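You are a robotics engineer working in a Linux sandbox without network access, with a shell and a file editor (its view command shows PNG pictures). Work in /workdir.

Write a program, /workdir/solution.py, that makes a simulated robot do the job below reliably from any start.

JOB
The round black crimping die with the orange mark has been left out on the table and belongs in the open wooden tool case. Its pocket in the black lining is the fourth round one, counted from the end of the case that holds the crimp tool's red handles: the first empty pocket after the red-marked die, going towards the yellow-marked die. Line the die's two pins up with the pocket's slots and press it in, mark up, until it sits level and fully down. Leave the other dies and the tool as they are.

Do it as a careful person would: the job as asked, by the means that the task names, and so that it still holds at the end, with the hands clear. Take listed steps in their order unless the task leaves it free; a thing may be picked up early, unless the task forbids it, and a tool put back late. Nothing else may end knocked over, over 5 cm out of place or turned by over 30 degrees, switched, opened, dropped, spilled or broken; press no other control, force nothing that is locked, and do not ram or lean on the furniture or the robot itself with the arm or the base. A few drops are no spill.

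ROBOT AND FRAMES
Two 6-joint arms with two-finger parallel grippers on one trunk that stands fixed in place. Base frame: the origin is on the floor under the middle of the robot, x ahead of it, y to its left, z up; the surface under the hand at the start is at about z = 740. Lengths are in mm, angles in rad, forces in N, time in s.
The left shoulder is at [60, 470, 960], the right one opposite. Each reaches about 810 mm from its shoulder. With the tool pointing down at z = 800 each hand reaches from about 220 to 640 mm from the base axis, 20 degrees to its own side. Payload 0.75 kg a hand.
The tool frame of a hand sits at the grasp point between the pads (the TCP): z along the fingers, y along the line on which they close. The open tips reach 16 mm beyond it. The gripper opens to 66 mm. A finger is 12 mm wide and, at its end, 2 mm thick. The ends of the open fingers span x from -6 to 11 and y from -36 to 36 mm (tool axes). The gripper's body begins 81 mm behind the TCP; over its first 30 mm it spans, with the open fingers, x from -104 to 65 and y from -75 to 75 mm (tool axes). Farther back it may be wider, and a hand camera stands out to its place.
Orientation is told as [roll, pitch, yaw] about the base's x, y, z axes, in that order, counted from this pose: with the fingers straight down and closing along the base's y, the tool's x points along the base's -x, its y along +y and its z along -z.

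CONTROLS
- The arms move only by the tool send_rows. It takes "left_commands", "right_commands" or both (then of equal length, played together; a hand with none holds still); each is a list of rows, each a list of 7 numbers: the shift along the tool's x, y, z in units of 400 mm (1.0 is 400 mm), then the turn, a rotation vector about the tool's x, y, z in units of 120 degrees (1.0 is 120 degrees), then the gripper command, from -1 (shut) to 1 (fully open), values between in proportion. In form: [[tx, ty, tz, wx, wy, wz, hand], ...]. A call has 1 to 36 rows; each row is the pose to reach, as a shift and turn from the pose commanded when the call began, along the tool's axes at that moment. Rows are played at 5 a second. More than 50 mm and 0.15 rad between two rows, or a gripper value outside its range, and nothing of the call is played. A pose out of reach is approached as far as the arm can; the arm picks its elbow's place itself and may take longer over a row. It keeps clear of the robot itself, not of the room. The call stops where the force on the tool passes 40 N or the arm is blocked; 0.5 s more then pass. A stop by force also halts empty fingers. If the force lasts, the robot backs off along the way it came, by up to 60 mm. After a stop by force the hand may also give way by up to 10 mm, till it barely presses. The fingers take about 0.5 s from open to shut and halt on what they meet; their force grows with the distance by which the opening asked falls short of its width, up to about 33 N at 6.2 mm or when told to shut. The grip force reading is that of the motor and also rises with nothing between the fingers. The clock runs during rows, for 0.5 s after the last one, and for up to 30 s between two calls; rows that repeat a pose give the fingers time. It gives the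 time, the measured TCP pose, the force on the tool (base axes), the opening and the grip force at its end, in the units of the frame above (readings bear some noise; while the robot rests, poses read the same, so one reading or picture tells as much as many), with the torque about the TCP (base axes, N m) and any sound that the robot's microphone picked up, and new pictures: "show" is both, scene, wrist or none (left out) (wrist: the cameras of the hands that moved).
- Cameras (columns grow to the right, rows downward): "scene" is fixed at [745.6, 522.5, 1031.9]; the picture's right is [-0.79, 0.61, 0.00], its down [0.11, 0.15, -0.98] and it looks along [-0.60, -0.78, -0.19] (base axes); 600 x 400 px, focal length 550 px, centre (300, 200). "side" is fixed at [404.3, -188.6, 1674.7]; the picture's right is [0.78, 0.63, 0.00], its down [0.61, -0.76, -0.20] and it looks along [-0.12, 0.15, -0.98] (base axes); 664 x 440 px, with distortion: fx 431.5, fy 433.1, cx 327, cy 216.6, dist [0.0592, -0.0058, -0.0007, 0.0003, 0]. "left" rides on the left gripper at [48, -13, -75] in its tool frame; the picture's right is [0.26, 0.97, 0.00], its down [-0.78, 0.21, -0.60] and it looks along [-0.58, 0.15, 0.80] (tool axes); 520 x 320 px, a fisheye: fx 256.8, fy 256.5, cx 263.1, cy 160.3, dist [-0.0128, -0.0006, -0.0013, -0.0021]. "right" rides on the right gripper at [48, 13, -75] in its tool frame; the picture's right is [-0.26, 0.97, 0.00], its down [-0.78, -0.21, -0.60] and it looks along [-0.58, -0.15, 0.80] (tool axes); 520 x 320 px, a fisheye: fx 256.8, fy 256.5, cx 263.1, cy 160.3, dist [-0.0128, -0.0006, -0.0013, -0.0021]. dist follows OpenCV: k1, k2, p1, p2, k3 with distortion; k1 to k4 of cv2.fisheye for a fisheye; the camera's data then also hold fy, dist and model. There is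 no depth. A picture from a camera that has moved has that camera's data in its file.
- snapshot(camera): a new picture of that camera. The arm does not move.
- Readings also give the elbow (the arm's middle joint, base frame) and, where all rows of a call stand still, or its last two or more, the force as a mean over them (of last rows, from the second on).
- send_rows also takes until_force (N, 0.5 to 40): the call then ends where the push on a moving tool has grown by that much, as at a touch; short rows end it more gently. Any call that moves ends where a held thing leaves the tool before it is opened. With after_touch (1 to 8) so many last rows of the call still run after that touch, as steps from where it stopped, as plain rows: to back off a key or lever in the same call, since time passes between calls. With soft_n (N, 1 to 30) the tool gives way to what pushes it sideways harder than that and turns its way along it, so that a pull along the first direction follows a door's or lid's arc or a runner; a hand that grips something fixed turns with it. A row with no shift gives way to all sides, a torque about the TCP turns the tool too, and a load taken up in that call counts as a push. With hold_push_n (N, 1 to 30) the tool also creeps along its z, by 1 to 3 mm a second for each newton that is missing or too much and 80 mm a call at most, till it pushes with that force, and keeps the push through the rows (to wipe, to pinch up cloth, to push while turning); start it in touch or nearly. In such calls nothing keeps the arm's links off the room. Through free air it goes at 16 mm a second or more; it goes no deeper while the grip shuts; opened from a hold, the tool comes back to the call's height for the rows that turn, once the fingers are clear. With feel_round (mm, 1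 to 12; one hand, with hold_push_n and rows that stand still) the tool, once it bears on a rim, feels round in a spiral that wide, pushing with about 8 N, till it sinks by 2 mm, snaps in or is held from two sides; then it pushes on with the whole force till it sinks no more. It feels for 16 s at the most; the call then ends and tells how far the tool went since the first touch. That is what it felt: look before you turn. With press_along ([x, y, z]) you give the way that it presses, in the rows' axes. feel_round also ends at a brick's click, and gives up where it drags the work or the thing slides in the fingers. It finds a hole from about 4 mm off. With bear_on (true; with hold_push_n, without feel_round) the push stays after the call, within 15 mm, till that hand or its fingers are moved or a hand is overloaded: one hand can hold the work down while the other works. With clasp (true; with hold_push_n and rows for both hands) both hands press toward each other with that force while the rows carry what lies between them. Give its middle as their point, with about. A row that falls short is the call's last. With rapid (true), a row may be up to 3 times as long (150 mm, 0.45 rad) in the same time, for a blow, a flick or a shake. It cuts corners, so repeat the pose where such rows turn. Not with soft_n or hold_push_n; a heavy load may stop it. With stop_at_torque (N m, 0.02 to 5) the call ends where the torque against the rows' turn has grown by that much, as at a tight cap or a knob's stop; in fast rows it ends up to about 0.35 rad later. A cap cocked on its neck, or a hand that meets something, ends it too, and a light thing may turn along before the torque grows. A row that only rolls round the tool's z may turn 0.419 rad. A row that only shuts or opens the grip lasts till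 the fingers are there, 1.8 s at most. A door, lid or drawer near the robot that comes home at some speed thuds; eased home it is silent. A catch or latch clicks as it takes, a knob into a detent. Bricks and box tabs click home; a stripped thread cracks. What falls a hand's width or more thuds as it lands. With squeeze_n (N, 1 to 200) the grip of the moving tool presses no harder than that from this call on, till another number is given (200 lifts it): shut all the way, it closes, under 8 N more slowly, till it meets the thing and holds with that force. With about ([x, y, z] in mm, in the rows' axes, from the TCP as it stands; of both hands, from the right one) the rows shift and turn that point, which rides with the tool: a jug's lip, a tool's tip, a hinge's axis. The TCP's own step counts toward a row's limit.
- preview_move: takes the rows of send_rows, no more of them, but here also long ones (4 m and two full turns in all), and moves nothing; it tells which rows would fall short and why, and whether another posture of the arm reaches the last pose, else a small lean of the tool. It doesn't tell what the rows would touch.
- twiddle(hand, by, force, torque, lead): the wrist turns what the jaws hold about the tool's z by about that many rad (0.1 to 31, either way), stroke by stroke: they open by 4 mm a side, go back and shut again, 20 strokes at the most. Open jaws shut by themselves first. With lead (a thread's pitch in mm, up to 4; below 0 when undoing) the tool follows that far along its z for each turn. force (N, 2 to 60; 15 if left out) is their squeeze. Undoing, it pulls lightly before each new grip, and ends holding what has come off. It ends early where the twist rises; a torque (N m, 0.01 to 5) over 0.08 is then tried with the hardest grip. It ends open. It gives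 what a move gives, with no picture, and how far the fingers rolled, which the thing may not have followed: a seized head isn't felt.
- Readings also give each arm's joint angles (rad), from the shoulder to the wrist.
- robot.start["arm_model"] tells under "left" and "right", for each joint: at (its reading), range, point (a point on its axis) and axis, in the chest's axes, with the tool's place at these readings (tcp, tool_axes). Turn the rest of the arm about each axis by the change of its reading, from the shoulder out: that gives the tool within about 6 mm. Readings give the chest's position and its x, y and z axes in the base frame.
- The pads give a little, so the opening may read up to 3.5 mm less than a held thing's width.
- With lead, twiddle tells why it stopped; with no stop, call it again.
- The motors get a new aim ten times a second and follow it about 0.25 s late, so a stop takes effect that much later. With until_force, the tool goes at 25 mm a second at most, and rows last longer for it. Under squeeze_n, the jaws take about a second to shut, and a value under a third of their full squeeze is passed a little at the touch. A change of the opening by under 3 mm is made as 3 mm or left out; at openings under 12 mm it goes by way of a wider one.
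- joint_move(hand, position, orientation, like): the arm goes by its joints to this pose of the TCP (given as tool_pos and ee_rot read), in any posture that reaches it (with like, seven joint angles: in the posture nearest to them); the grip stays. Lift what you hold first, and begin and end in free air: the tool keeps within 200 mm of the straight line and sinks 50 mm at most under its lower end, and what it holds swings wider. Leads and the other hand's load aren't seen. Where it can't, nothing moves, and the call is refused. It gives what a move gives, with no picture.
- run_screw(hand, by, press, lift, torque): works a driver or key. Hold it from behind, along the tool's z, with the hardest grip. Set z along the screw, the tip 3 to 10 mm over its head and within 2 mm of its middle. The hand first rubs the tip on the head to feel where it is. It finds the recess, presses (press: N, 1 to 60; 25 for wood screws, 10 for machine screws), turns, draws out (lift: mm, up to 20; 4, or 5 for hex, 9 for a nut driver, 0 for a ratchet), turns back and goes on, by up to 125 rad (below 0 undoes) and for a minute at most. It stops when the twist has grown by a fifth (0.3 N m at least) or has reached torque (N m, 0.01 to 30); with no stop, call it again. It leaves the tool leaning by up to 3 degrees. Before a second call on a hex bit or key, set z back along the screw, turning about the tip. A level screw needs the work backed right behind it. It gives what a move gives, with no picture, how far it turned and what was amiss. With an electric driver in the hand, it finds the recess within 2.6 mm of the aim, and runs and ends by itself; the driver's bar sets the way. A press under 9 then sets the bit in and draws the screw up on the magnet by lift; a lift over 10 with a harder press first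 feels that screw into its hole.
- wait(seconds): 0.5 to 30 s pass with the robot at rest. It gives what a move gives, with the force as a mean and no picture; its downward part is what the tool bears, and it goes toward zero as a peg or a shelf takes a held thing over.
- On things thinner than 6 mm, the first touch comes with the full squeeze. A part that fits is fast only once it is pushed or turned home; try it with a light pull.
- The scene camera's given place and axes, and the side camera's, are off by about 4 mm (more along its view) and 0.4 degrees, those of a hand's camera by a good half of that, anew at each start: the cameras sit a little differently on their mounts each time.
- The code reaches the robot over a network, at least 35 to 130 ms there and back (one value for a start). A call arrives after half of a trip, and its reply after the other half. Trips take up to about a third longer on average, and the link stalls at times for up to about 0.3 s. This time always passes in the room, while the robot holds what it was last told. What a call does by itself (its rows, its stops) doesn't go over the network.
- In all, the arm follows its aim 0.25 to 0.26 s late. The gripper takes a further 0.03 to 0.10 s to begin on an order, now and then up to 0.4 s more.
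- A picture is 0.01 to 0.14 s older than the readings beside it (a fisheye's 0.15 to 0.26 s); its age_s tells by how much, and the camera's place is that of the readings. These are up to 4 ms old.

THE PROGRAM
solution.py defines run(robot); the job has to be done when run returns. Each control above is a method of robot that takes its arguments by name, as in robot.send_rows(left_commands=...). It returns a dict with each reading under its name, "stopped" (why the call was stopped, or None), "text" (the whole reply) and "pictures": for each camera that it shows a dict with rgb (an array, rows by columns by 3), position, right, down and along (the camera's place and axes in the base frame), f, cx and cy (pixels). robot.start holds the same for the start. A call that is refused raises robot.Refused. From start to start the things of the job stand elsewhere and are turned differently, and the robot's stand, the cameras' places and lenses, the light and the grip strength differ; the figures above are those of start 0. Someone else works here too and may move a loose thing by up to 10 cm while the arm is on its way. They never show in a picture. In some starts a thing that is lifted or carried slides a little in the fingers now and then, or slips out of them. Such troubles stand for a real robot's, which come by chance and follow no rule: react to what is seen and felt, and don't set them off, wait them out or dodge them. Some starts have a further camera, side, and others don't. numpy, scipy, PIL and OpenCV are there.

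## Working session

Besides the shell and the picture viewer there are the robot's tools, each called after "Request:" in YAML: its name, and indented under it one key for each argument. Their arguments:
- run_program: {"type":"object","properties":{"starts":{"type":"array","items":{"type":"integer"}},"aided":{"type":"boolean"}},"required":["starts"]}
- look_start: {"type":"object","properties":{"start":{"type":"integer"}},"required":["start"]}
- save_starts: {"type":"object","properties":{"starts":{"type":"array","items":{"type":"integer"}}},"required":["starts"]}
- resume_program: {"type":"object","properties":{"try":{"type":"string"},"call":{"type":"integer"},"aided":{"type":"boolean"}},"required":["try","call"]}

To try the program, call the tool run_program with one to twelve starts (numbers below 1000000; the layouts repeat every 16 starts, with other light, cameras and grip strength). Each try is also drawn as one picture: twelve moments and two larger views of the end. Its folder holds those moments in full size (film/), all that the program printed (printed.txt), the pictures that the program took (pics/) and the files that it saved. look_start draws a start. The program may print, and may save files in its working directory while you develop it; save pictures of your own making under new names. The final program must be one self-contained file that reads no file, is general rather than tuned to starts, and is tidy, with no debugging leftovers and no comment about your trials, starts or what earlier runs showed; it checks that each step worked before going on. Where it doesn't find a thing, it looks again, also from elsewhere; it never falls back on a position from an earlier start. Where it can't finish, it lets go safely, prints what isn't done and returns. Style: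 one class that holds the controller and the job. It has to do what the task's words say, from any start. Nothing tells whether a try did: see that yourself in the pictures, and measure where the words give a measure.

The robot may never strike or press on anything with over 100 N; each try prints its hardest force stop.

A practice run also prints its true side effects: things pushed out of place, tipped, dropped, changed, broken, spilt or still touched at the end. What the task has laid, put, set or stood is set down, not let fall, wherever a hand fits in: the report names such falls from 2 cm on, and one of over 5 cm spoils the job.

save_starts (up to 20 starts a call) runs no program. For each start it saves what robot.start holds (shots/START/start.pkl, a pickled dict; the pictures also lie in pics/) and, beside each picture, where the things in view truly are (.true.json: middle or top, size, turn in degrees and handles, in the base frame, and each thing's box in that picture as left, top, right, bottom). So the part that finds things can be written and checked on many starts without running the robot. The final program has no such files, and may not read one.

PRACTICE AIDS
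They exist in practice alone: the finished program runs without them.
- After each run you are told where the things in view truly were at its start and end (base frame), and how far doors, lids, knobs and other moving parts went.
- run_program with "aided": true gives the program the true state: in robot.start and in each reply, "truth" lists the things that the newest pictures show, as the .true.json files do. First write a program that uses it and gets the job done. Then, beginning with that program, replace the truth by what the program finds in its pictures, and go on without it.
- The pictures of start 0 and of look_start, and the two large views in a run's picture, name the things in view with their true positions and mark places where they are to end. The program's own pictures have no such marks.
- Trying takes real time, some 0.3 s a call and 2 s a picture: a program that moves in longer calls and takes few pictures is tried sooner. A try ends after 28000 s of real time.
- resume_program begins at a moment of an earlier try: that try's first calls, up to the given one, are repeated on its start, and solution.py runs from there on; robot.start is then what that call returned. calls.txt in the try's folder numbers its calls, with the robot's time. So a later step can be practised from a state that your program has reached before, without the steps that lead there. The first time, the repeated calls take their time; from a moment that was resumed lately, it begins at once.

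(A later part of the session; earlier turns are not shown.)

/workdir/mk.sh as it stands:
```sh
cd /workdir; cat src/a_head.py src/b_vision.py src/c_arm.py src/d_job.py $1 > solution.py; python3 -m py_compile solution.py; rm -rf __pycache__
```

```bash
cd /workdir && cat src/d_job.py; cat dev/wrap.py; cat dev/drop.sh
```

```text
    # ---- finding

    def hover(self, hand, x, y, height, yaw=0.0, lean=0.0):
        """Bring the open hand over this place of the case frame, with the other hand out of the way."""
        target = self.leaned(hand, self.case[hand] @ flat(x, y, 0) @ grasp(yaw, lean, height))
        self.park(OTHER[hand])
        self.travel(hand, target, LINING_Z + min(height + TIP[2], 80))
        self.set_grip(hand, MAX_OPENING)

    def see_case(self, hand, sigma=spread(5, 5, 2, 2)):
        """Look, fix the case's pose as this hand sees it, and give the view in the case frame."""
        view = masked = self.look(hand)
        if hand in self.held:
            masked = self.without(view, view.tool @ self.held[hand], DIE_SOLIDS)
        elif self.die is not None:
            masked = self.without(view, self.case[hand] @ self.die, DIE_SOLIDS)
        fit = self.fit_case(masked, self.case[hand], sigma)
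        if fit is None:
            self.case_known = False
            raise Trouble('the case is not seen where it was')
        self.case[hand] = self.level(view, fit.pose, LINING_Z)
        view.tool = inverse(self.case[hand]) @ view.tool
        view.camera = view.tool @ self.mount[hand]
        self.say('case', hand, desc(self.case[hand]), 'share %.2f n %d score %.2f' % (fit.share, fit.count, fit.score), 'err', np.degrees(self.arms[hand].error[3:5]), self.arms[hand].error[2].round(1), 'tip', carry(view.tool, TIP))
        return view

    def find_case(self):
        """Find the case from above with the left hand, and set both cameras right."""
        self.park('right')
        self.case_colours = CASE_PATCHES
        for place in (None, (340, 100), (380, 200), (400, 20)):
            if place:
                self.travel('left', flat(*place, TABLE_Z + 280) @ DOWN, TABLE_Z + 280)
            view = self.look('left')
            guesses = self.sweep(view, CASE_PATCHES, np.array([450, 100, LINING_Z]), 260, 13,
                                 np.radians(np.arange(-40, 41, 8)), 3)
            fit = guesses and self.fit_case(view, guesses[0], spread(10, 10, 3, 4))
            if fit:
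                break
        else:
            raise Trouble('the case is not to be seen')
        self.case['left'] = self.level(view, fit.pose, LINING_Z)
        # The dark fingers stand out against the white sheet in the lid, and against the table.
        for y in (-40, -10, -70):
            if 'left' not in self.calibrated:
                self.hover('left', 0, y, 140, lean=0.5)
                self.calibrate(self.look('left'))
        self.hover('left', -15, -40, 190)
        self.learn_case(self.see_case('left', spread(8, 8, 3, 3)))
        self.case['right'] = self.case['left']
        for y in (-330, -370, -300):
            if 'right' not in self.calibrated:
                self.hover('right', 40, y, 70)
                self.calibrate(self.look('right'))
        self.say('mount', self.mount['left'][:3, 3], self.mount['right'][:3, 3], self.calibrated)
        self.hover('right', STRIP_X - 10, -110, 70, yaw=0.8)
        self.see_case('right', spread(14, 10, 3, 4))
        self.case_known = True

    def find_die_on_table(self, x, y):
        """The die's pose, if the right hand sees it on the table from over this place."""
        self.hover('right', x, y, 150)
        view = self.look('right')
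        middle = np.r_[view.tool[:2, 3], TABLE_Z]
        for guess in self.sweep(view, DIE_ON_TABLE_PATCHES, middle, 210, 6, ALL_ROUND, 2):
            fit = self.fit_die_on_table(view, guess, spread(5, 8, 2, 15))
            if fit is not None and fit.share > 0.55:
                self.say('found', desc(fit.pose), fit.score, fit.share)
                return inverse(self.case['right']) @ flat(*fit.pose[:2, 3], TABLE_Z, heading(fit.pose))
        return None

    def find_die_in_case(self, x, y):
        """The die's pose, measured from two sides, if it is seen in the case from over this place."""
        hand, yaw = ('left', 0.0) if y > -135 else ('right', 0.8)
        self.hover(hand, x, y, 60, yaw)
        view = self.see_case(hand, spread(8, 8, 3, 3))
        for guess in self.sweep(view, DIE_PATCHES, np.r_[view.tool[:2, 3], 0], 90, 3, ALL_ROUND, 2):
            fit = self.fit_die_top([view], guess, spread(3, 4, 5, 15))
            if fit is not None:
                break
        else:
            return None
        self.die, views = fit.pose, []
        for shift in (-22, 38):
            self.hover(hand, *carry(flat(*self.die[:3, 3], yaw), (-5, shift, 0))[:2], 40, yaw)
            views.append(self.see_case(hand))
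        fit = self.fit_die_top(views, self.die, spread(3, 4, 6, 6))
        if fit is None:
            return None
        if abs(fit.pose[2, 3]) < 1.2 and tilt(fit.pose) < np.radians(4):
            return flat(*fit.pose[:2, 3], 0, heading(fit.pose))
        return fit.pose

    def find_die(self):
        """Look for the die, beginning nearest to where it should be, and note its pose in the case frame."""
        places = TABLE_LOOKOUTS + CASE_LOOKOUTS
        if self.die is not None:
            places.sort(key=lambda place: np.hypot(*(place - self.die[:2, 3])))
            if self.die[1, 3] > CASE_END:
                places.insert(0, self.die[:2, 3])
        for x, y in places:
            try:
                die = self.find_die_in_case(x, y) if y > CASE_END else self.find_die_on_table(x, y)
            except OutOfReach:
                continue
            if die is not None:
                self.die = die
                self.say('DIE', desc(die))
                return
        raise Trouble('the die is not to be seen')

    def see_die(self, hand):
        """Look again at the die where it lies; gives its pose as this hand sees it."""
        if self.die[1, 3] > CASE_END:
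            fit = self.fit_die_top([self.see_case(hand)], self.die, spread(3, 0.05, 0.05, 4))
            die = fit and self.case[hand] @ fit.pose
        else:
            view = self.look(hand)
            fit = self.fit_die_on_table(view, self.case[hand] @ self.die, spread(5, 5, 2, 4))
            die = fit and self.level(view, fit.pose, TABLE_Z)
            self.say('die', fit and (desc(die), 'share %.2f n %d score %.2f' % (fit.share, fit.count, fit.score), 'err', np.degrees(self.arms[hand].error[3:5]), float(self.arms[hand].error[2].round(1)), 'tip', carry(inverse(die) @ view.tool, TIP)))
        if fit is None:
            raise Trouble('the die is not seen where it was')
        self.die = inverse(self.case[hand]) @ die
        return die

    def see_held(self, hand, sigma=spread(4, 4, 2, 2)):
        """The held die's pose in the case frame, allowing for its sliding in the fingers."""
        view = self.see_case(hand, sigma)
        own = SimpleNamespace(**{**vars(view), 'camera': self.mount[hand]})
        fit = self.fit_die_top([own], self.held[hand], np.r_[3, 0.5, 3, np.radians([0.7, 6, 0.7])])
        if fit is not None:
            self.held[hand] = fit.pose
        self.say('held die', desc(view.tool @ self.held[hand]), 'in hand', fit and desc(fit.pose))
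        return view.tool @ self.held[hand]

    # ---- planning (in the case frame)

    def can_work(self, hand, tool, spare):
        return is_clear(tool, 0.8 * spare) and self.posture(hand, self.case[hand] @ tool, spare) is not None

    def can_take(self, hand, die, grip, spare):
        return (abs(heading(die @ grip @ DOWN)) < 2.9 and clears_wall(die @ grip, approach_width(grip))
                and self.can_work(hand, die @ grip, spare))

    def can_carry(self, hand, die, grip, spot, spare):
        """Whether the hand can take the die with this grip and bring it to the spot."""
        way = [place @ grip for place in [die] + route(die, spot) + [spot]]
        return self.can_take(hand, die, grip, spare) and all(
            abs(heading(start @ DOWN) - heading(end @ DOWN)) < 3
            and all(self.can_work(hand, nudged(start, share * between(start, end)), spare)
                    for share in (0.25, 0.5, 0.75, 1))
            for start, end in zip(way, way[1:]))

    def final_move(self, die, spare):
        """The left hand's least leaning way to take the die from here to the pocket, or None."""
        for lean in np.radians(np.arange(0, 33, 2)):
            grip = grasp(np.pi, lean, max(5.5, 2 - die[2, 3]))
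            if all(self.stretch('left', self.case['left'] @ place @ grip) > spare for place in (die, GOAL)):
                move = SimpleNamespace(hand='left', side=None, grip=grip, spot=GOAL, cost=2 * lean ** 2)
                return move if self.can_take('left', die, grip, spare) else None
        return None

    def grips(self, hand, sides):
        """Grips with their costs: upright is best, and the flats hold better than the pins or corners."""
        height = max(4, 2 - self.die[2, 3]) if self.die[1, 3] > CASE_END else 4
        for side, lean in product(sides, np.radians(np.arange(0, 52, 3))):
            cost = lean ** 2 + 0.3 * (side % 180 != 0) + 0.1 * (side % 45 != 0) + 0.15 * self.failures[hand, side]
            grip = grasp(np.radians(side), lean, height)
            yield SimpleNamespace(hand=hand, side=side, lean=lean, grip=grip, cost=cost)

    def relay_moves(self, hand, spare):
        """Ways, best first, to set the die on the strip such that the left hand can go on with it."""
        moves, grips, case = [], list(self.grips(hand, SQUARE_SIDES)), self.case[hand]
        for y, yaw in product(STRIP_YS, np.radians([*range(40, 141, 10), *range(220, 321, 20)])):
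            final = self.final_move(flat(STRIP_X, y, 0, yaw), spare)
            if final is None:
                continue
            cost = final.cost + 0.0005 * y + 0.05 * np.cos(yaw) ** 2 + 0.1 * (y == STRIP_YS[0])
            # At the end of its reach the hand may set the die down on an edge, tipped a little.
            for tip in (0, 0.1, 0.2):
                spot = inverse(case) @ self.tipped(hand, case @ flat(STRIP_X, y, 0, yaw), tip)
                spot = raised(spot, -clearance(spot))
                moves += [SimpleNamespace(**{**vars(move), 'spot': spot, 'cost': move.cost + cost + tip})
                          for move in grips if self.stretch(hand, case @ spot @ move.grip) > spare]
        return sorted(moves, key=lambda move: move.cost)

    def table_move(self, relays, spare):
        """A way to set the die down nearer on the table, if possible turned to suit one of these moves."""
        places, suited = [flat(50, y, TABLE) for y in (-330, -400)], []
        for relay in relays[:40]:
            suited += [spot for spot in (turned(place, heading(relay.spot) + turn)
                                         for turn in (-0.4, 0, -0.8, 0.4) for place in places)
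                       if self.can_carry('right', spot, relay.grip, relay.spot, spare)]
            if len(suited) > 2:
                break
        moves = [move for move in sorted(self.grips('right', ANY_SIDES), key=lambda move: move.cost)
                 if self.can_take('right', self.die, move.grip, spare)]
        for spots in (suited, [turned(places[1], heading(self.die) + turn) for turn in (0, 0.5, -0.5)]):
            for move, spot in product(moves[:25], spots):
                if self.can_carry('right', self.die, move.grip, spot, spare):
                    move.spot = spot
                    return move
        return None

    def plan(self):
        """The hand, grip and goal of the die's next move."""
        in_case = self.die[1, 3] > CASE_END
        for spare in (SPARE, SPARE / 2):
            move = self.final_move(self.die, spare) if in_case and self.failures['left', None] < 3 else None
            if move:
                return move
            for hand in ('left', 'right') if in_case else ('right',):
                relays = self.relay_moves(hand, spare)
                usable = {(move.side, move.lean) for move in self.grips(hand, SQUARE_SIDES)
                          if self.can_take(hand, self.die, move.grip, spare)}
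                for move in [move for move in relays if (move.side, move.lean) in usable][:150]:
                    if self.can_carry(hand, self.die, move.grip, move.spot, spare):
                        return move
            move = self.table_move(relays, spare)
            if move:
                return move
        raise Trouble('neither hand finds a way to take the die')

    # ---- handling

    def take(self, hand, grip):
        """Close the fingers on the die, steering by the hand's camera."""
        above = raised(self.case[hand] @ self.die @ grip, 30) @ pose((0, 0, -30))
        above = self.leaned(hand, above, 15)
        self.park(OTHER[hand])
        self.travel(hand, above, max(above[2, 3], LINING_Z + 55))
        self.set_grip(hand, approach_width(grip))
        die = self.see_die(hand)
        for height in (17, 0):
            for _ in range(7):
                self.settle(hand, raised(die @ grip, height), 6, 2.0, 2)
                die = self.see_die(hand)
                miss = np.abs(carry(inverse(die) @ raised(self.tool(hand), -height), TIP) - carry(grip, TIP))
                if max(miss[:2]) < 2.5 and miss[2] < (4.0 if height else 1.8):
                    break
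            else:
                raise Trouble('the %s fingers do not get round the die' % hand)
        self.set_grip(hand, 0)
        self.say('opening', self.opening(hand))
        if not fits_hold(self.opening(hand), grip):
            raise Trouble('the %s fingers have not closed on the die' % hand)
        self.taken_at = self.tool(hand)
        self.held[hand] = squared_up(inverse(self.taken_at) @ die, grip)
        self.say('held', desc(self.held[hand]))

    def holding_at(self, hand, die):
        """The tool's pose that puts the held die at this pose of the case frame."""
        return self.leaned(hand, self.case[hand] @ die @ inverse(self.held[hand]), SPARE / 2)

    def bring(self, hand, die, pace, within):
        self.settle(hand, self.holding_at(hand, die), pace, within)

    def lower(self, hand, die):
        self.move(hand, self.holding_at(hand, die), 2.5, free=False)

    def release(self, hand, gap):
        self.die = inverse(self.case[hand]) @ self.tool(hand) @ self.held[hand]
        self.set_grip(hand, min(grip_width(inverse(self.held.pop(hand))) + gap, MAX_OPENING))
        self.settle(hand, raised(self.tool(hand), 30), 6, 6.0)

    def set_down(self, hand, spot):
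        """Put the held die down on the table or on the lining."""
        if spot[1, 3] < CASE_END:
            self.lower(hand, raised(spot, -3))
            return self.release(hand, 10)
        self.see_held(hand, spread(8, 6, 2, 3))
        for _ in range(4):
            self.bring(hand, raised(spot, 8), 5, 2.0)
            if np.hypot(*between(self.see_held(hand), spot)[:2]) < 3:
                break
        for depth in (1, 3, 6, 10):
            self.lower(hand, raised(spot, -depth))
            if clearance(self.see_held(hand)) < 1.2:
                return self.release(hand, 10)
        raise Trouble('the die does not come down on the lining')

    def insert(self):
        """Line the held die up and lower it into the pocket, as far as the fingers allow."""
        self.see_held('left')
        for _ in range(3):
            for _ in range(4):
                self.bring('left', raised(GOAL, 3), 3, 1.0)
                if np.hypot(*self.see_held('left')[:2, 3]) < 1.0:
                    break
            # Resting lightly on the rim, the die can still be slid towards the middle.
            for depth in (4, 5, 6, 6, 7):
                self.lower('left', raised(GOAL, -depth))
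                if self.see_held('left')[2, 3] < (-3.5 if depth < 6 else -2.6):
                    self.presses = 0
                    return self.release('left', 6)
        raise Trouble('the die does not enter the pocket')

    def press(self):
        """Press on the middle of the die with the shut fingertips, harder each time."""
        top = flat(*self.die[:2, 3], self.die[2, 3] + DIE_HEIGHT)
        self.hover('left', *top[:2, 3], 30)
        self.set_grip('left', 0)
        for height in (12, 4):
            self.settle('left', self.leaned('left', self.case['left'] @ top @ grasp(0, 0, height)), 4, 1.5)
            self.see_case('left')
        self.move('left', self.leaned('left', self.case['left'] @ top @ grasp(0, 0, -1)), 2.5, free=False)
        # The push comes from the shoulder alone, so that the wrist does not make the tips skid.
        self.presses += 1
        angles = self.angles('left')
        down = -np.sign(self.forward(self.arms['left'], angles)[1][2, 1]) * np.eye(6)[1]
        self.follow('left', [angles + down * 0.035 * self.presses * k for k in (0.25, 0.5, 0.75, 1, 1, 1)], False)
        self.say('pressed', self.reading['left_ft_force'], self.reading.get('left_mean force'))
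        self.see_case('left')
        self.settle('left', raised(self.tool('left'), 30), 5, 6.0)

    def let_go(self, hand):
        """Put a held die back where it was taken, and lift the open hand clear."""
        held = self.held.pop(hand, None)
        try:
            if held is not None and self.opening(hand) > DIE_WIDTH - 8:
                die = self.tool(hand) @ held
                self.travel(hand, self.taken_at, self.tool(hand)[2, 3] + LINING_Z + 22 - die[2, 3], 12)
            elif held is not None:
                self.die = inverse(self.case[hand]) @ self.tool(hand) @ held
        except (Trouble, self.robot.Refused) as trouble:
            print('While putting the die back, %s.' % trouble)
        try:
            if self.opening(hand) > DIE_WIDTH - 8:
                self.set_grip(hand, min(max(self.opening(hand) + 9, self.arms[hand].grip), MAX_OPENING))
            self.park(hand)
            self.set_grip(hand, MAX_OPENING)
        except (Trouble, self.robot.Refused) as trouble:
            print('While drawing back, %s.' % trouble)

    # ---- the job

    def advance(self):
        """Do the step that the die's place calls for; gives whether the job is done."""
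        if not self.case_known:
            self.find_case()
        self.find_die()
        offset = between(GOAL, self.die)
        if np.hypot(*offset[:2]) < 3.5 and abs(offset[5]) < 0.2 and offset[2] < -2.5:
            if self.presses and offset[2] < 1 - POCKET_DEPTH and tilt(self.die) < np.radians(5):
                return True
            if self.presses < 3:
                self.press()
                return False
        move = self.plan()
        self.say('PLAN', move.hand, 'side', move.side, 'lean', np.degrees(tilt(move.grip @ DOWN)).round(), 'yaws', np.degrees([heading(self.die @ move.grip @ DOWN), heading(move.spot @ move.grip @ DOWN)]), desc(move.spot))
        self.failures[move.hand, move.side] += 1
        self.take(move.hand, move.grip)
        for number, place in enumerate(route(self.die, move.spot)):
            self.bring(move.hand, place, 12 if number else 5, 5.0)
        if move.spot is GOAL:
            self.insert()
        else:
            self.set_down(move.hand, move.spot)
        self.failures.clear()
        return False

    def do(self):
        done = False
        for _ in range(14):
            try:
                done = self.advance()
            except (Trouble, self.robot.Refused) as trouble:
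                print('Starting the step again: %s.' % trouble)
                self.let_go('left')
                self.let_go('right')
            if done:
                break
        self.let_go('left')
        self.let_go('right')
        print('The die sits level and fully down in its pocket.' if done
              else 'Not done: the die is not pressed home in its pocket.')


def run(robot):
    DieJob(robot).do()


import pickle, traceback, time
np.set_printoptions(suppress=True, linewidth=200, precision=1)
def desc(T): return '%s rpy %s' % (T[:3, 3], Rotation.from_matrix(T[:3, :3]).as_euler('xyz', degrees=True))
DBG = open('debug.txt', 'w'); _print = print
def dbg(*a): _print(*a, file=DBG, flush=True)
def print(*a, **k): _print(*a, **k); dbg(*a)
class Spy:
    def __init__(s, robot):
        s.r = robot; s.start = robot.start; s.Refused = robot.Refused; s.log = [('start', robot.start, None)]; s.job = None; s.lastT = None; s.n = 0
    def __getattr__(s, name):
        def call(**kw):
            rep = getattr(s.r, name)(**kw); s.n += 1
            j = s.job
            s.log.append((name, dict(rep), dict(kw=kw, more=dict(held=dict(j.held), die=j.die, case_colours=j.case_colours), case=dict(j.case), mount=dict(j.mount), error={h: a.error.copy() for h, a in j.arms.items()}, aim={h: a.aim.copy() for h, a in j.arms.items()}, sag={h: a.sag.copy() for h, a in j.arms.items()})))
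            if rep.get('stopped'): print('   STOP', s.n, rep['stopped'], '|', rep['text'][:0])
            for l in rep['text'].split('\n'):
                if 'sound' in l or 'hear' in l: print('   SOUND', s.n, l)
            for t in rep.get('truth') or []:
                if t['name'] == 'orange marked die':
                    k = (t['centre'], t['yaw'], t['tilt'], t['foot_top_z'])
                    if k != s.lastT: dbg('   TRUE', s.n, *k)
                    s.lastT = k
            return rep
        return call
def run(robot):
    spy = Spy(robot)
    DieJob.say = lambda self, *a: dbg(spy.n, *a)
    try:
        job = DieJob(spy); spy.job = job
        job.do()
    except Exception:
        traceback.print_exc(limit=-3, file=__import__('sys').stdout)
    finally:
        pickle.dump(spy.log, open('log.pkl', 'wb'))
drop () 
{ 
    ( echo "PXY = ($3); DROPS = [$4]";
    cat dev/b4.py ) > dev/b3x.py;
    python3 dev/mkres.py $1 $2 dev/b3x.py
}
```

```bash
cd /workdir && sed -i 's/for _ in range(14):/for _ in range(20):/' src/d_job.py && bash mk.sh dev/wrap.py && grep -c blob solution.py; wc solution.py; cat dev/b4.py
```

```text
0
 1214  7467 60741 solution.py
# drop tests with the left hand: let go at odd places, then see whether the job gets the die back in hand
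class Next(Exception): pass
def truth(job):
    T = {t['name']: t for t in job.robot.snapshot(camera='left')['truth']}
    t = T.get('orange marked die')
    return t and (np.array(t['centre']) - [*PXY, 762], t['yaw'], t['tilt'])
def body(job, spy):
    def insert(): raise Next
    def press(): print('   would press', desc(job.die), truth(job)); DieJob.press(job)
    job.insert = insert; job.press = press
    plan = job.plan
    def plan2():
        m = plan(); print('   plan', desc(job.die), m.hand, m.side, np.degrees(tilt(m.grip @ DOWN)).round()); return m
    job.plan = plan2
    job.bring('left', raised(GOAL, 14), 4, 5.0)
    for x, y, z, yaw in DROPS:
        try:
            job.see_held('left')
            job.bring('left', flat(x, y, 14, np.radians(yaw)), 8, 2)
            job.bring('left', flat(x, y, z, np.radians(yaw)), 8, 1.5)
            job.set_grip('left', 44); job.held.pop('left'); job.die = flat(x, y, z, np.radians(yaw))
        except Trouble as e: print(e)
        print('DROP', (x, y, z, yaw), 'landed', truth(job), 'call', spy.n)
        job.let_go('left')
        for k in range(8):
            try:
                if job.advance(): print('   seated', truth(job)); return
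            except Next: job.failures.clear(); break
            except (Trouble, job.robot.Refused) as e:
                print('   trouble', e); job.let_go('left'); job.let_go('right')
        else:
            print('   GAVE UP', truth(job)); return
```

Request:
run_program:
  starts: [20,23,24,25,28,29]
  aided: true

```text
start 20: the program ran to its end; ended at 170 s after 117 calls; force stops 0; side effects: none; picture: runs/016_start20/film.png
truly, at the start (base frame, mm): orange marked die middle [550.0, -267.0, 746.0], turned -70.0 degrees; fourth die pocket top [390.0, 127.0, 751.0], turned -90.0 degrees; red marked die middle [391.0, 163.0, 757.0], turned -90.0 degrees; yellow marked die middle [390.0, 52.0, 757.0], turned -90.0 degrees; crimp tool case middle [427.0, 95.0, 755.0], turned -90.0 degrees; locator die middle [382.0, 13.0, 757.0], turned -90.0 degrees; crimp tool handle middle [439.0, 183.0, 759.0], turned to -0.0 degrees (shut 0.0, open 13.0); crimp gauge middle [466.0, 160.0, 753.0], turned -84.0 degrees; crimp tool middle [472.0, 95.0, 759.0], turned -90.0 degrees; spare screw packet middle [417.0, -22.0, 757.0], turned -90.0 degrees; crimp ram middle [455.0, -4.0, 758.0], slid to -0.0 (shut 0.0, open 4.0); instruction sheet middle [586.0, 84.0, 824.0], its own corners [[642.0, -58.0, 876.0], [641.0, 226.0, 876.0], [530.0, 226.0, 772.0], [530.0, -58.0, 773.0]], 76% lying open; small hex key middle [393.0, -52.0, 752.0], turned -90.0 degrees; case lid middle [592.0, 94.0, 821.0], turned to 137.0 degrees (shut 0.0, open 137.0); test phone cord middle [425.0, 329.0, 769.0]; phone hook switch middle [500.0, 340.0, 780.0], slid to 0.0 (shut 0.0, open 8.0)
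truly, at the end (base frame, mm): orange marked die middle [390.0, 126.0, 757.0], turned -90.0 degrees; fourth die pocket top [390.0, 127.0, 751.0], turned -90.0 degrees; test phone cord middle [425.0, 329.0, 769.0]; green tie wire middle [405.0, 471.0, 758.0]; carton lid middle [491.0, 402.0, 775.0], turned to 238.7 degrees (shut 0.0, open 240.0); phone hook switch middle [500.0, 340.0, 780.0], slid to 0.0 (shut 0.0, open 8.0); phone carton middle [493.0, 329.0, 775.0], turned -90.0 degrees; gun lever middle [404.0, 523.0, 753.0], turned to -0.0 degrees (shut 0.0, open 20.0); test phone middle [501.0, 336.0, 771.0], turned -90.0 degrees; termination gun middle [422.0, 527.0, 753.0], turned -90.0 degrees; outer fold of the carton lid middle [489.0, 434.0, 741.0], turned to 0.7 degrees (shut -58.0, open 150.0); wire hook middle [429.0, 563.0, 751.0], turned -56.0 degrees; test set power switch middle [631.0, -416.0, 889.0], turned to -14.0 degrees (shut -14.0, open 14.0); crimp tool handle middle [439.0, 183.0, 759.0], turned to -0.0 degrees (shut 0.0, open 13.0); red marked die middle [391.0, 163.0, 757.0], turned -90.0 degrees; mode dial middle [612.0, -535.0, 890.0], turned to -100.0 degrees (shut -100.0, open 50.0)
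truly, parts that move: crimp tool handle turns from 0 (shut) to 13 (open) degrees: -0 at the start, -0 to -0 on the way, -0 at the end; crimp ram slides from 0 (shut) to 4 (open) mm: -0 at the start, -0 to -0 on the way, -0 at the end; case lid turns from 0 (shut) to 137 (open) degrees: 137 at the start, 137 to 137 on the way, 137 at the end; phone hook switch slides from 0 (shut) to 8 (open) mm: 0 at the start, 0 to 0 on the way, 0 at the end; test set power switch turns from -14 (shut) to 14 (open) degrees: -14 at the start, -14 to -14 on the way, -14 at the end; second case latch turns from 0 (shut) to 110 (open) degrees: 84 at the start, 84 to 84 on the way, 84 at the end; carton lid turns from 0 (shut) to 240 (open) degrees: 238.7 at the start, 238.7 to 238.7 on the way, 238.7 at the end; gun lever turns from 0 (shut) to 20 (open) degrees: -0 at the start, -0 to -0 on the way, -0 at the end
Starting the step again: the die is not seen where it was.
The die sits level and fully down in its pocket.

start 23: the program ran to its end; ended at 238 s after 160 calls; force stops 0; side effects: none; picture: runs/016_start23/film.png
truly, at the start (base frame, mm): orange marked die middle [563.0, -268.0, 746.0], turned 108.0 degrees; fourth die pocket top [440.0, 77.0, 751.0], turned -90.0 degrees; small hex key middle [443.0, -102.0, 752.0], turned -90.0 degrees; spare screw packet middle [467.0, -72.0, 757.0], turned -90.0 degrees; locator die middle [432.0, -37.0, 757.0], turned -90.0 degrees; yellow marked die middle [440.0, 2.0, 757.0], turned -90.0 degrees; red marked die middle [441.0, 113.0, 757.0], turned -90.0 degrees; crimp ram middle [505.0, -55.0, 758.0], slid to -0.0 (shut 0.0, open 4.0); crimp tool case middle [477.0, 44.0, 755.0], turned -90.0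 degrees; crimp tool handle middle [489.0, 133.0, 759.0], turned to -0.0 degrees (shut 0.0, open 13.0); crimp tool middle [522.0, 45.0, 759.0], turned -90.0 degrees; crimp gauge middle [516.0, 110.0, 753.0], turned -84.0 degrees; test set power switch middle [681.0, -466.0, 889.0], turned to -14.0 degrees (shut -14.0, open 14.0); second case latch middle [717.0, -79.0, 900.0], turned to 84.0 degrees (shut 0.0, open 110.0); test phone cord middle [475.0, 279.0, 769.0]; instruction sheet middle [636.0, 34.0, 824.0], its own corners [[692.0, -108.0, 876.0], [692.0, 176.0, 876.0], [580.0, 176.0, 772.0], [580.0, -108.0, 773.0]], 76% lying open
truly, at the end (base frame, mm): orange marked die middle [441.0, 75.0, 757.0], turned -90.0 degrees; fourth die pocket top [440.0, 77.0, 751.0], turned -90.0 degrees; green tie wire middle [455.0, 421.0, 758.0]; gun lever middle [454.0, 473.0, 753.0], turned to -0.0 degrees (shut 0.0, open 20.0); test phone cord middle [475.0, 279.0, 769.0]; termination gun middle [472.0, 477.0, 753.0], turned -90.0 degrees; carton lid middle [541.0, 351.0, 775.0], turned to 238.7 degrees (shut 0.0, open 240.0); wire hook middle [479.0, 513.0, 751.0], turned -56.0 degrees; red jumper wire middle [481.0, 261.0, 745.0]; phone hook switch middle [550.0, 290.0, 780.0], slid to 0.0 (shut 0.0, open 8.0); outer fold of the carton lid middle [539.0, 384.0, 741.0], turned to 0.7 degrees (shut -58.0, open 150.0); phone carton middle [543.0, 279.0, 775.0], turned -90.0 degrees; test phone middle [551.0, 286.0, 771.0], turned -90.0 degrees; star key middle [610.0, 298.0, 803.0], slid to -0.0 (shut 0.0, open 2.0); zero key middle [610.0, 286.0, 803.0], slid to -0.0 (shut 0.0, open 2.0); hash key middle [610.0, 275.0, 803.0], slid to -0.0 (shut 0.0, open 2.0)
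truly, parts that move: crimp ram slides from 0 (shut) to 4 (open) mm: -0 at the start, -0 to -0 on the way, -0 at the end; crimp tool handle turns from 0 (shut) to 13 (open) degrees: -0 at the start, -0 to -0 on the way, -0 at the end; test set power switch turns from -14 (shut) to 14 (open) degrees: -14 at the start, -14 to -14 on the way, -14 at the end; second case latch turns from 0 (shut) to 110 (open) degrees: 84 at the start, 84 to 84 on the way, 84 at the end; case lid turns from 0 (shut) to 137 (open) degrees: 137 at the start, 137 to 137 on the way, 137 at the end; gun lever turns from 0 (shut) to 20 (open) degrees: -0 at the start, -0 to -0 on the way, -0 at the end; carton lid turns from 0 (shut) to 240 (open) degrees: 238.7 at the start, 238.7 to 238.7 on the way, 238.7 at the end; phone hook switch slides from 0 (shut) to 8 (open) mm: 0 at the start, 0 to 0 on the way, 0 at the end
Starting the step again: the die is not seen where it was.
   STOP 74 stopped in row 1 (left hand): the held thing left the tool; the commanded pose is now the measured one | 
Starting the step again: the left hand has lost its hold on the die.
   STOP 101 stopped in row 6 (left hand): the held thing left the tool; the commanded pose is now the measured one | 
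Starting the step again: the left hand has lost its hold on the die.
The die sits level and fully down in its pocket.

start 24: the program ran to its end; ended at 168 s after 113 calls; force stops 0; side effects: none; picture: runs/016_start24/film.png
truly, at the start (base frame, mm): orange marked die middle [525.0, -298.0, 746.0], turned 45.0 degrees; fourth die pocket top [440.0, 127.0, 751.0], turned -90.0 degrees; yellow marked die middle [440.0, 52.0, 757.0], turned -90.0 degrees; locator die middle [432.0, 13.0, 757.0], turned -90.0 degrees; small hex key middle [443.0, -52.0, 752.0], turned -90.0 degrees; red marked die middle [441.0, 163.0, 757.0], turned -90.0 degrees; spare screw packet middle [467.0, -22.0, 757.0], turned -90.0 degrees; crimp tool case middle [477.0, 94.0, 755.0], turned -90.0 degrees; crimp ram middle [505.0, -5.0, 758.0], slid to -0.0 (shut 0.0, open 4.0); crimp tool middle [522.0, 95.0, 759.0], turned -90.0 degrees; crimp tool handle middle [489.0, 183.0, 759.0], turned to -0.0 degrees (shut 0.0, open 13.0); crimp gauge middle [516.0, 160.0, 753.0], turned -84.0 degrees; test set power switch middle [681.0, -416.0, 889.0], turned to -14.0 degrees (shut -14.0, open 14.0); instruction sheet middle [636.0, 84.0, 824.0], its own corners [[692.0, -58.0, 876.0], [692.0, 226.0, 876.0], [580.0, 226.0, 772.0], [580.0, -58.0, 773.0]], 76% lying open; case lid middle [642.0, 94.0, 821.0], turned to 137.0 degrees (shut 0.0, open 137.0); second case latch middle [717.0, -29.0, 900.0], turned to 84.0 degrees (shut 0.0, open 110.0)
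truly, at the end (base frame, mm): orange marked die middle [442.0, 127.0, 757.0], turned -90.0 degrees; fourth die pocket top [440.0, 127.0, 751.0], turned -90.0 degrees; test phone cord middle [475.0, 329.0, 769.0]; green tie wire middle [455.0, 471.0, 758.0]; red jumper wire middle [481.0, 311.0, 745.0]; carton lid middle [541.0, 401.0, 775.0], turned to 238.7 degrees (shut 0.0, open 240.0); gun lever middle [454.0, 523.0, 753.0], turned to -0.0 degrees (shut 0.0, open 20.0); phone hook switch middle [550.0, 340.0, 780.0], slid to 0.0 (shut 0.0, open 8.0); termination gun middle [473.0, 527.0, 753.0], turned -90.0 degrees; phone carton middle [543.0, 329.0, 775.0], turned -90.0 degrees; test phone middle [551.0, 336.0, 771.0], turned -90.0 degrees; outer fold of the carton lid middle [539.0, 434.0, 741.0], turned to 0.7 degrees (shut -58.0, open 150.0); wire hook middle [479.0, 563.0, 751.0], turned -56.0 degrees; red marked die middle [441.0, 163.0, 757.0], turned -90.0 degrees; crimp tool handle middle [489.0, 183.0, 759.0], turned to -0.0 degrees (shut 0.0, open 13.0); test set power switch middle [681.0, -416.0, 889.0], turned to -14.0 degrees (shut -14.0, open 14.0)
truly, parts that move: crimp ram slides from 0 (shut) to 4 (open) mm: -0 at the start, -0 to -0 on the way, -0 at the end; crimp tool handle turns from 0 (shut) to 13 (open) degrees: -0 at the start, -0 to -0 on the way, -0 at the end; test set power switch turns from -14 (shut) to 14 (open) degrees: -14 at the start, -14 to -14 on the way, -14 at the end; case lid turns from 0 (shut) to 137 (open) degrees: 137 at the start, 137 to 137 on the way, 137 at the end; second case latch turns from 0 (shut) to 110 (open) degrees: 84 at the start, 84 to 84 on the way, 84 at the end; mode dial turns from -100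 (shut) to 50 (open) degrees: -100 at the start, -100 to -100 on the way, -100 at the end; carton lid turns from 0 (shut) to 240 (open) degrees: 238.7 at the start, 238.7 to 238.7 on the way, 238.7 at the end; gun lever turns from 0 (shut) to 20 (open) degrees: -0 at the start, -0 to -0 on the way, -0 at the end
Starting the step again: the die is not seen where it was.
The die sits level and fully down in its pocket.

start 25: the program ran to its end; ended at 162 s after 107 calls; force stops 0; side effects: none; picture: runs/016_start25/film.png
truly, at the start (base frame, mm): orange marked die middle [536.0, -300.0, 746.0], turned -14.0 degrees; fourth die pocket top [440.0, 127.0, 751.0], turned -90.0 degrees; test set power switch middle [681.0, -416.0, 889.0], turned to -14.0 degrees (shut -14.0, open 14.0); yellow marked die middle [440.0, 52.0, 757.0], turned -90.0 degrees; locator die middle [432.0, 13.0, 757.0], turned -90.0 degrees; red marked die middle [441.0, 163.0, 757.0], turned -90.0 degrees; mode dial middle [662.0, -535.0, 890.0], turned to -100.0 degrees (shut -100.0, open 50.0); crimp tool case middle [477.0, 95.0, 755.0], turned -90.0 degrees; spare screw packet middle [467.0, -22.0, 757.0], turned -90.0 degrees; small hex key middle [443.0, -52.0, 752.0], turned -90.0 degrees; crimp tool handle middle [489.0, 183.0, 759.0], turned to -0.0 degrees (shut 0.0, open 13.0); crimp ram middle [505.0, -4.0, 758.0], slid to -0.0 (shut 0.0, open 4.0); crimp tool middle [522.0, 95.0, 759.0], turned -90.0 degrees; crimp gauge middle [516.0, 160.0, 753.0], turned -84.0 degrees; instruction sheet middle [636.0, 84.0, 824.0], its own corners [[692.0, -58.0, 876.0], [691.0, 226.0, 876.0], [580.0, 226.0, 772.0], [580.0, -58.0, 773.0]], 76% lying open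; test phone cord middle [475.0, 329.0, 769.0]
truly, at the end (base frame, mm): orange marked die middle [441.0, 124.0, 757.0], turned -89.0 degrees; fourth die pocket top [440.0, 124.0, 751.0], turned -90.0 degrees; test phone cord middle [475.0, 329.0, 769.0]; green tie wire middle [455.0, 471.0, 758.0]; red jumper wire middle [481.0, 311.0, 745.0]; carton lid middle [541.0, 402.0, 775.0], turned to 238.7 degrees (shut 0.0, open 240.0); gun lever middle [454.0, 523.0, 753.0], turned to -0.0 degrees (shut 0.0, open 20.0); phone hook switch middle [550.0, 340.0, 780.0], slid to 0.0 (shut 0.0, open 8.0); phone carton middle [543.0, 329.0, 775.0], turned -90.0 degrees; termination gun middle [472.0, 527.0, 753.0], turned -90.0 degrees; test phone middle [551.0, 336.0, 771.0], turned -90.0 degrees; outer fold of the carton lid middle [539.0, 434.0, 741.0], turned to 0.7 degrees (shut -58.0, open 150.0); wire hook middle [479.0, 563.0, 751.0], turned -56.0 degrees; red marked die middle [441.0, 161.0, 757.0], turned -89.0 degrees; crimp tool handle middle [489.0, 181.0, 759.0], turned to -0.0 degrees (shut 0.0, open 13.0); test set power switch middle [681.0, -416.0, 889.0], turned to -14.0 degrees (shut -14.0, open 14.0)
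truly, parts that move: test set power switch turns from -14 (shut) to 14 (open) degrees: -14 at the start, -14 to -14 on the way, -14 at the end; mode dial turns from -100 (shut) to 50 (open) degrees: -100 at the start, -100 to -100 on the way, -100 at the end; crimp tool handle turns from 0 (shut) to 13 (open) degrees: -0 at the start, -0 to -0 on the way, -0 at the end; crimp ram slides from 0 (shut) to 4 (open) mm: -0 at the start, -0 to -0 on the way, -0 at the end; case lid turns from 0 (shut) to 137 (open) degrees: 137 at the start, 137 to 137 on the way, 137 at the end; carton lid turns from 0 (shut) to 240 (open) degrees: 238.7 at the start, 238.7 to 238.7 on the way, 238.7 at the end; gun lever turns from 0 (shut) to 20 (open) degrees: -0 at the start, -0 to -0 on the way, -0 at the end; second case latch turns from 0 (shut) to 110 (open) degrees: 84 at the start, 84 to 84 on the way, 84 at the end
The die sits level and fully down in its pocket.

start 28: the program ran to its end; ended at 245 s after 161 calls; force stops 0; side effects: none; picture: runs/016_start28/film.png
truly, at the start (base frame, mm): orange marked die middle [485.0, -271.0, 746.0], turned 149.0 degrees; fourth die pocket top [440.0, 77.0, 751.0], turned -90.0 degrees; yellow marked die middle [440.0, 2.0, 757.0], turned -90.0 degrees; locator die middle [432.0, -37.0, 757.0], turned -90.0 degrees; red marked die middle [441.0, 113.0, 757.0], turned -90.0 degrees; crimp tool case middle [477.0, 45.0, 755.0], turned -90.0 degrees; spare screw packet middle [467.0, -72.0, 757.0], turned -90.0 degrees; small hex key middle [443.0, -102.0, 752.0], turned -90.0 degrees; crimp tool handle middle [489.0, 133.0, 759.0], turned to -0.0 degrees (shut 0.0, open 13.0); crimp ram middle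 [505.0, -54.0, 758.0], slid to -0.0 (shut 0.0, open 4.0); crimp tool middle [522.0, 45.0, 759.0], turned -90.0 degrees; crimp gauge middle [516.0, 110.0, 753.0], turned -84.0 degrees; test phone plug middle [466.0, 242.0, 749.0], turned -90.0 degrees; test set power switch middle [681.0, -466.0, 889.0], turned to -14.0 degrees (shut -14.0, open 14.0); instruction sheet middle [636.0, 34.0, 824.0], its own corners [[692.0, -108.0, 876.0], [691.0, 176.0, 876.0], [580.0, 176.0, 772.0], [580.0, -108.0, 773.0]], 76% lying open; test phone cord middle [475.0, 279.0, 769.0]
truly, at the end (base frame, mm): orange marked die middle [440.0, 76.0, 757.0], turned -90.0 degrees; fourth die pocket top [440.0, 77.0, 751.0], turned -90.0 degrees; green tie wire middle [455.0, 421.0, 758.0]; gun lever middle [454.0, 473.0, 753.0], turned to -0.0 degrees (shut 0.0, open 20.0); test phone cord middle [475.0, 279.0, 769.0]; termination gun middle [472.0, 477.0, 753.0], turned -90.0 degrees; carton lid middle [541.0, 352.0, 775.0], turned to 238.7 degrees (shut 0.0, open 240.0); wire hook middle [479.0, 513.0, 751.0], turned -56.0 degrees; test phone plug middle [466.0, 242.0, 749.0], turned -90.0 degrees; red jumper wire middle [481.0, 261.0, 745.0]; phone hook switch middle [550.0, 290.0, 780.0], slid to 0.0 (shut 0.0, open 8.0); outer fold of the carton lid middle [539.0, 384.0, 741.0], turned to 0.7 degrees (shut -58.0, open 150.0); phone carton middle [543.0, 279.0, 775.0], turned -90.0 degrees; test phone middle [551.0, 286.0, 771.0], turned -90.0 degrees; small hex key middle [443.0, -102.0, 752.0], turned -90.0 degrees; clamp screw middle [497.0, 601.0, 756.0], turned to -0.0 degrees (shut 0.0, open 360.0)
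truly, parts that move: crimp tool handle turns from 0 (shut) to 13 (open) degrees: -0 at the start, -0 to -0 on the way, -0 at the end; crimp ram slides from 0 (shut) to 4 (open) mm: -0 at the start, -0 to -0 on the way, -0 at the end; test set power switch turns from -14 (shut) to 14 (open) degrees: -14 at the start, -14 to -14 on the way, -14 at the end; case lid turns from 0 (shut) to 137 (open) degrees: 137 at the start, 137 to 137 on the way, 137 at the end; gun lever turns from 0 (shut) to 20 (open) degrees: -0 at the start, -0 to -0 on the way, -0 at the end; carton lid turns from 0 (shut) to 240 (open) degrees: 238.7 at the start, 238.7 to 238.7 on the way, 238.7 at the end; phone hook switch slides from 0 (shut) to 8 (open) mm: 0 at the start, 0 to 0 on the way, 0 at the end; outer fold of the carton lid turns from -58 (shut) to 150 (open) degrees: 0.7 at the start, 0.7 to 0.7 on the way, 0.7 at the end
Starting the step again: the die is not seen where it was.
   STOP 38 stopped in row 8 (right hand): the held thing left the tool; the commanded pose is now the measured one | 
Starting the step again: the right hand has lost its hold on the die.
   STOP 53 stopped in row 6 (right hand): the held thing left the tool; the commanded pose is now the measured one | 
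Starting the step again: the right hand has lost its hold on the die.
   STOP 100 stopped in row 6 (left hand): the held thing left the tool; the commanded pose is now the measured one | 
Starting the step again: the left hand has lost its hold on the die.
The die sits level and fully down in its pocket.

start 29: the program ran to its end; ended at 203 s after 150 calls; force stops 0; side effects: none; picture: runs/016_start29/film.png
truly, at the start (base frame, mm): orange marked die middle [552.0, -218.0, 746.0], turned -76.0 degrees; fourth die pocket top [390.0, 127.0, 751.0], turned -90.0 degrees; red marked die middle [391.0, 163.0, 757.0], turned -90.0 degrees; yellow marked die middle [390.0, 52.0, 757.0], turned -90.0 degrees; crimp tool case middle [427.0, 94.0, 755.0], turned -90.0 degrees; crimp tool handle middle [439.0, 183.0, 759.0], turned to -0.0 degrees (shut 0.0, open 13.0); locator die middle [382.0, 13.0, 757.0], turned -90.0 degrees; crimp gauge middle [466.0, 160.0, 753.0], turned -84.0 degrees; crimp tool middle [472.0, 95.0, 759.0], turned -90.0 degrees; spare screw packet middle [417.0, -22.0, 757.0], turned -90.0 degrees; crimp ram middle [455.0, -5.0, 758.0], slid to -0.0 (shut 0.0, open 4.0); small hex key middle [393.0, -52.0, 752.0], turned -90.0 degrees; instruction sheet middle [586.0, 84.0, 824.0], its own corners [[642.0, -58.0, 876.0], [642.0, 226.0, 876.0], [530.0, 226.0, 772.0], [530.0, -58.0, 773.0]], 76% lying open; test phone cord middle [425.0, 329.0, 769.0]; case lid middle [592.0, 94.0, 821.0], turned to 137.0 degrees (shut 0.0, open 137.0); red jumper wire middle [431.0, 311.0, 745.0]
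truly, at the end (base frame, mm): orange marked die middle [390.0, 128.0, 757.0], turned -90.0 degrees; fourth die pocket top [390.0, 127.0, 751.0], turned -90.0 degrees; test phone cord middle [425.0, 329.0, 769.0]; green tie wire middle [405.0, 471.0, 758.0]; carton lid middle [491.0, 402.0, 775.0], turned to 238.7 degrees (shut 0.0, open 240.0); phone hook switch middle [500.0, 340.0, 780.0], slid to 0.0 (shut 0.0, open 8.0); red jumper wire middle [431.0, 311.0, 745.0]; phone carton middle [493.0, 329.0, 775.0], turned -90.0 degrees; gun lever middle [404.0, 523.0, 753.0], turned to -0.0 degrees (shut 0.0, open 20.0); test phone middle [501.0, 336.0, 771.0], turned -90.0 degrees; termination gun middle [423.0, 527.0, 753.0], turned -90.0 degrees; hash key middle [560.0, 325.0, 803.0], slid to -0.0 (shut 0.0, open 2.0); outer fold of the carton lid middle [489.0, 434.0, 741.0], turned to 0.7 degrees (shut -58.0, open 150.0); nine key middle [571.0, 325.0, 803.0], slid to -0.0 (shut 0.0, open 2.0); five key middle [582.0, 336.0, 803.0], slid to -0.0 (shut 0.0, open 2.0); test set power switch middle [631.0, -416.0, 889.0], turned to -14.0 degrees (shut -14.0, open 14.0)
truly, parts that move: crimp tool handle turns from 0 (shut) to 13 (open) degrees: -0 at the start, -0 to -0 on the way, -0 at the end; crimp ram slides from 0 (shut) to 4 (open) mm: -0 at the start, -0 to -0 on the way, -0 at the end; case lid turns from 0 (shut) to 137 (open) degrees: 137 at the start, 137 to 137 on the way, 137 at the end; carton lid turns from 0 (shut) to 240 (open) degrees: 238.7 at the start, 238.7 to 238.7 on the way, 238.7 at the end; phone hook switch slides from 0 (shut) to 8 (open) mm: 0 at the start, 0 to 0 on the way, 0 at the end; gun lever turns from 0 (shut) to 20 (open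) degrees: -0 at the start, -0 to -0 on the way, -0 at the end; outer fold of the carton lid turns from -58 (shut) to 150 (open) degrees: 0.7 at the start, 0.7 to 0.7 on the way, 0.7 at the end; test set power switch turns from -14 (shut) to 14 (open) degrees: -14 at the start, -14 to -14 on the way, -14 at the end
Starting the step again: the die is not seen where it was.
The die sits level and fully down in its pocket.
```

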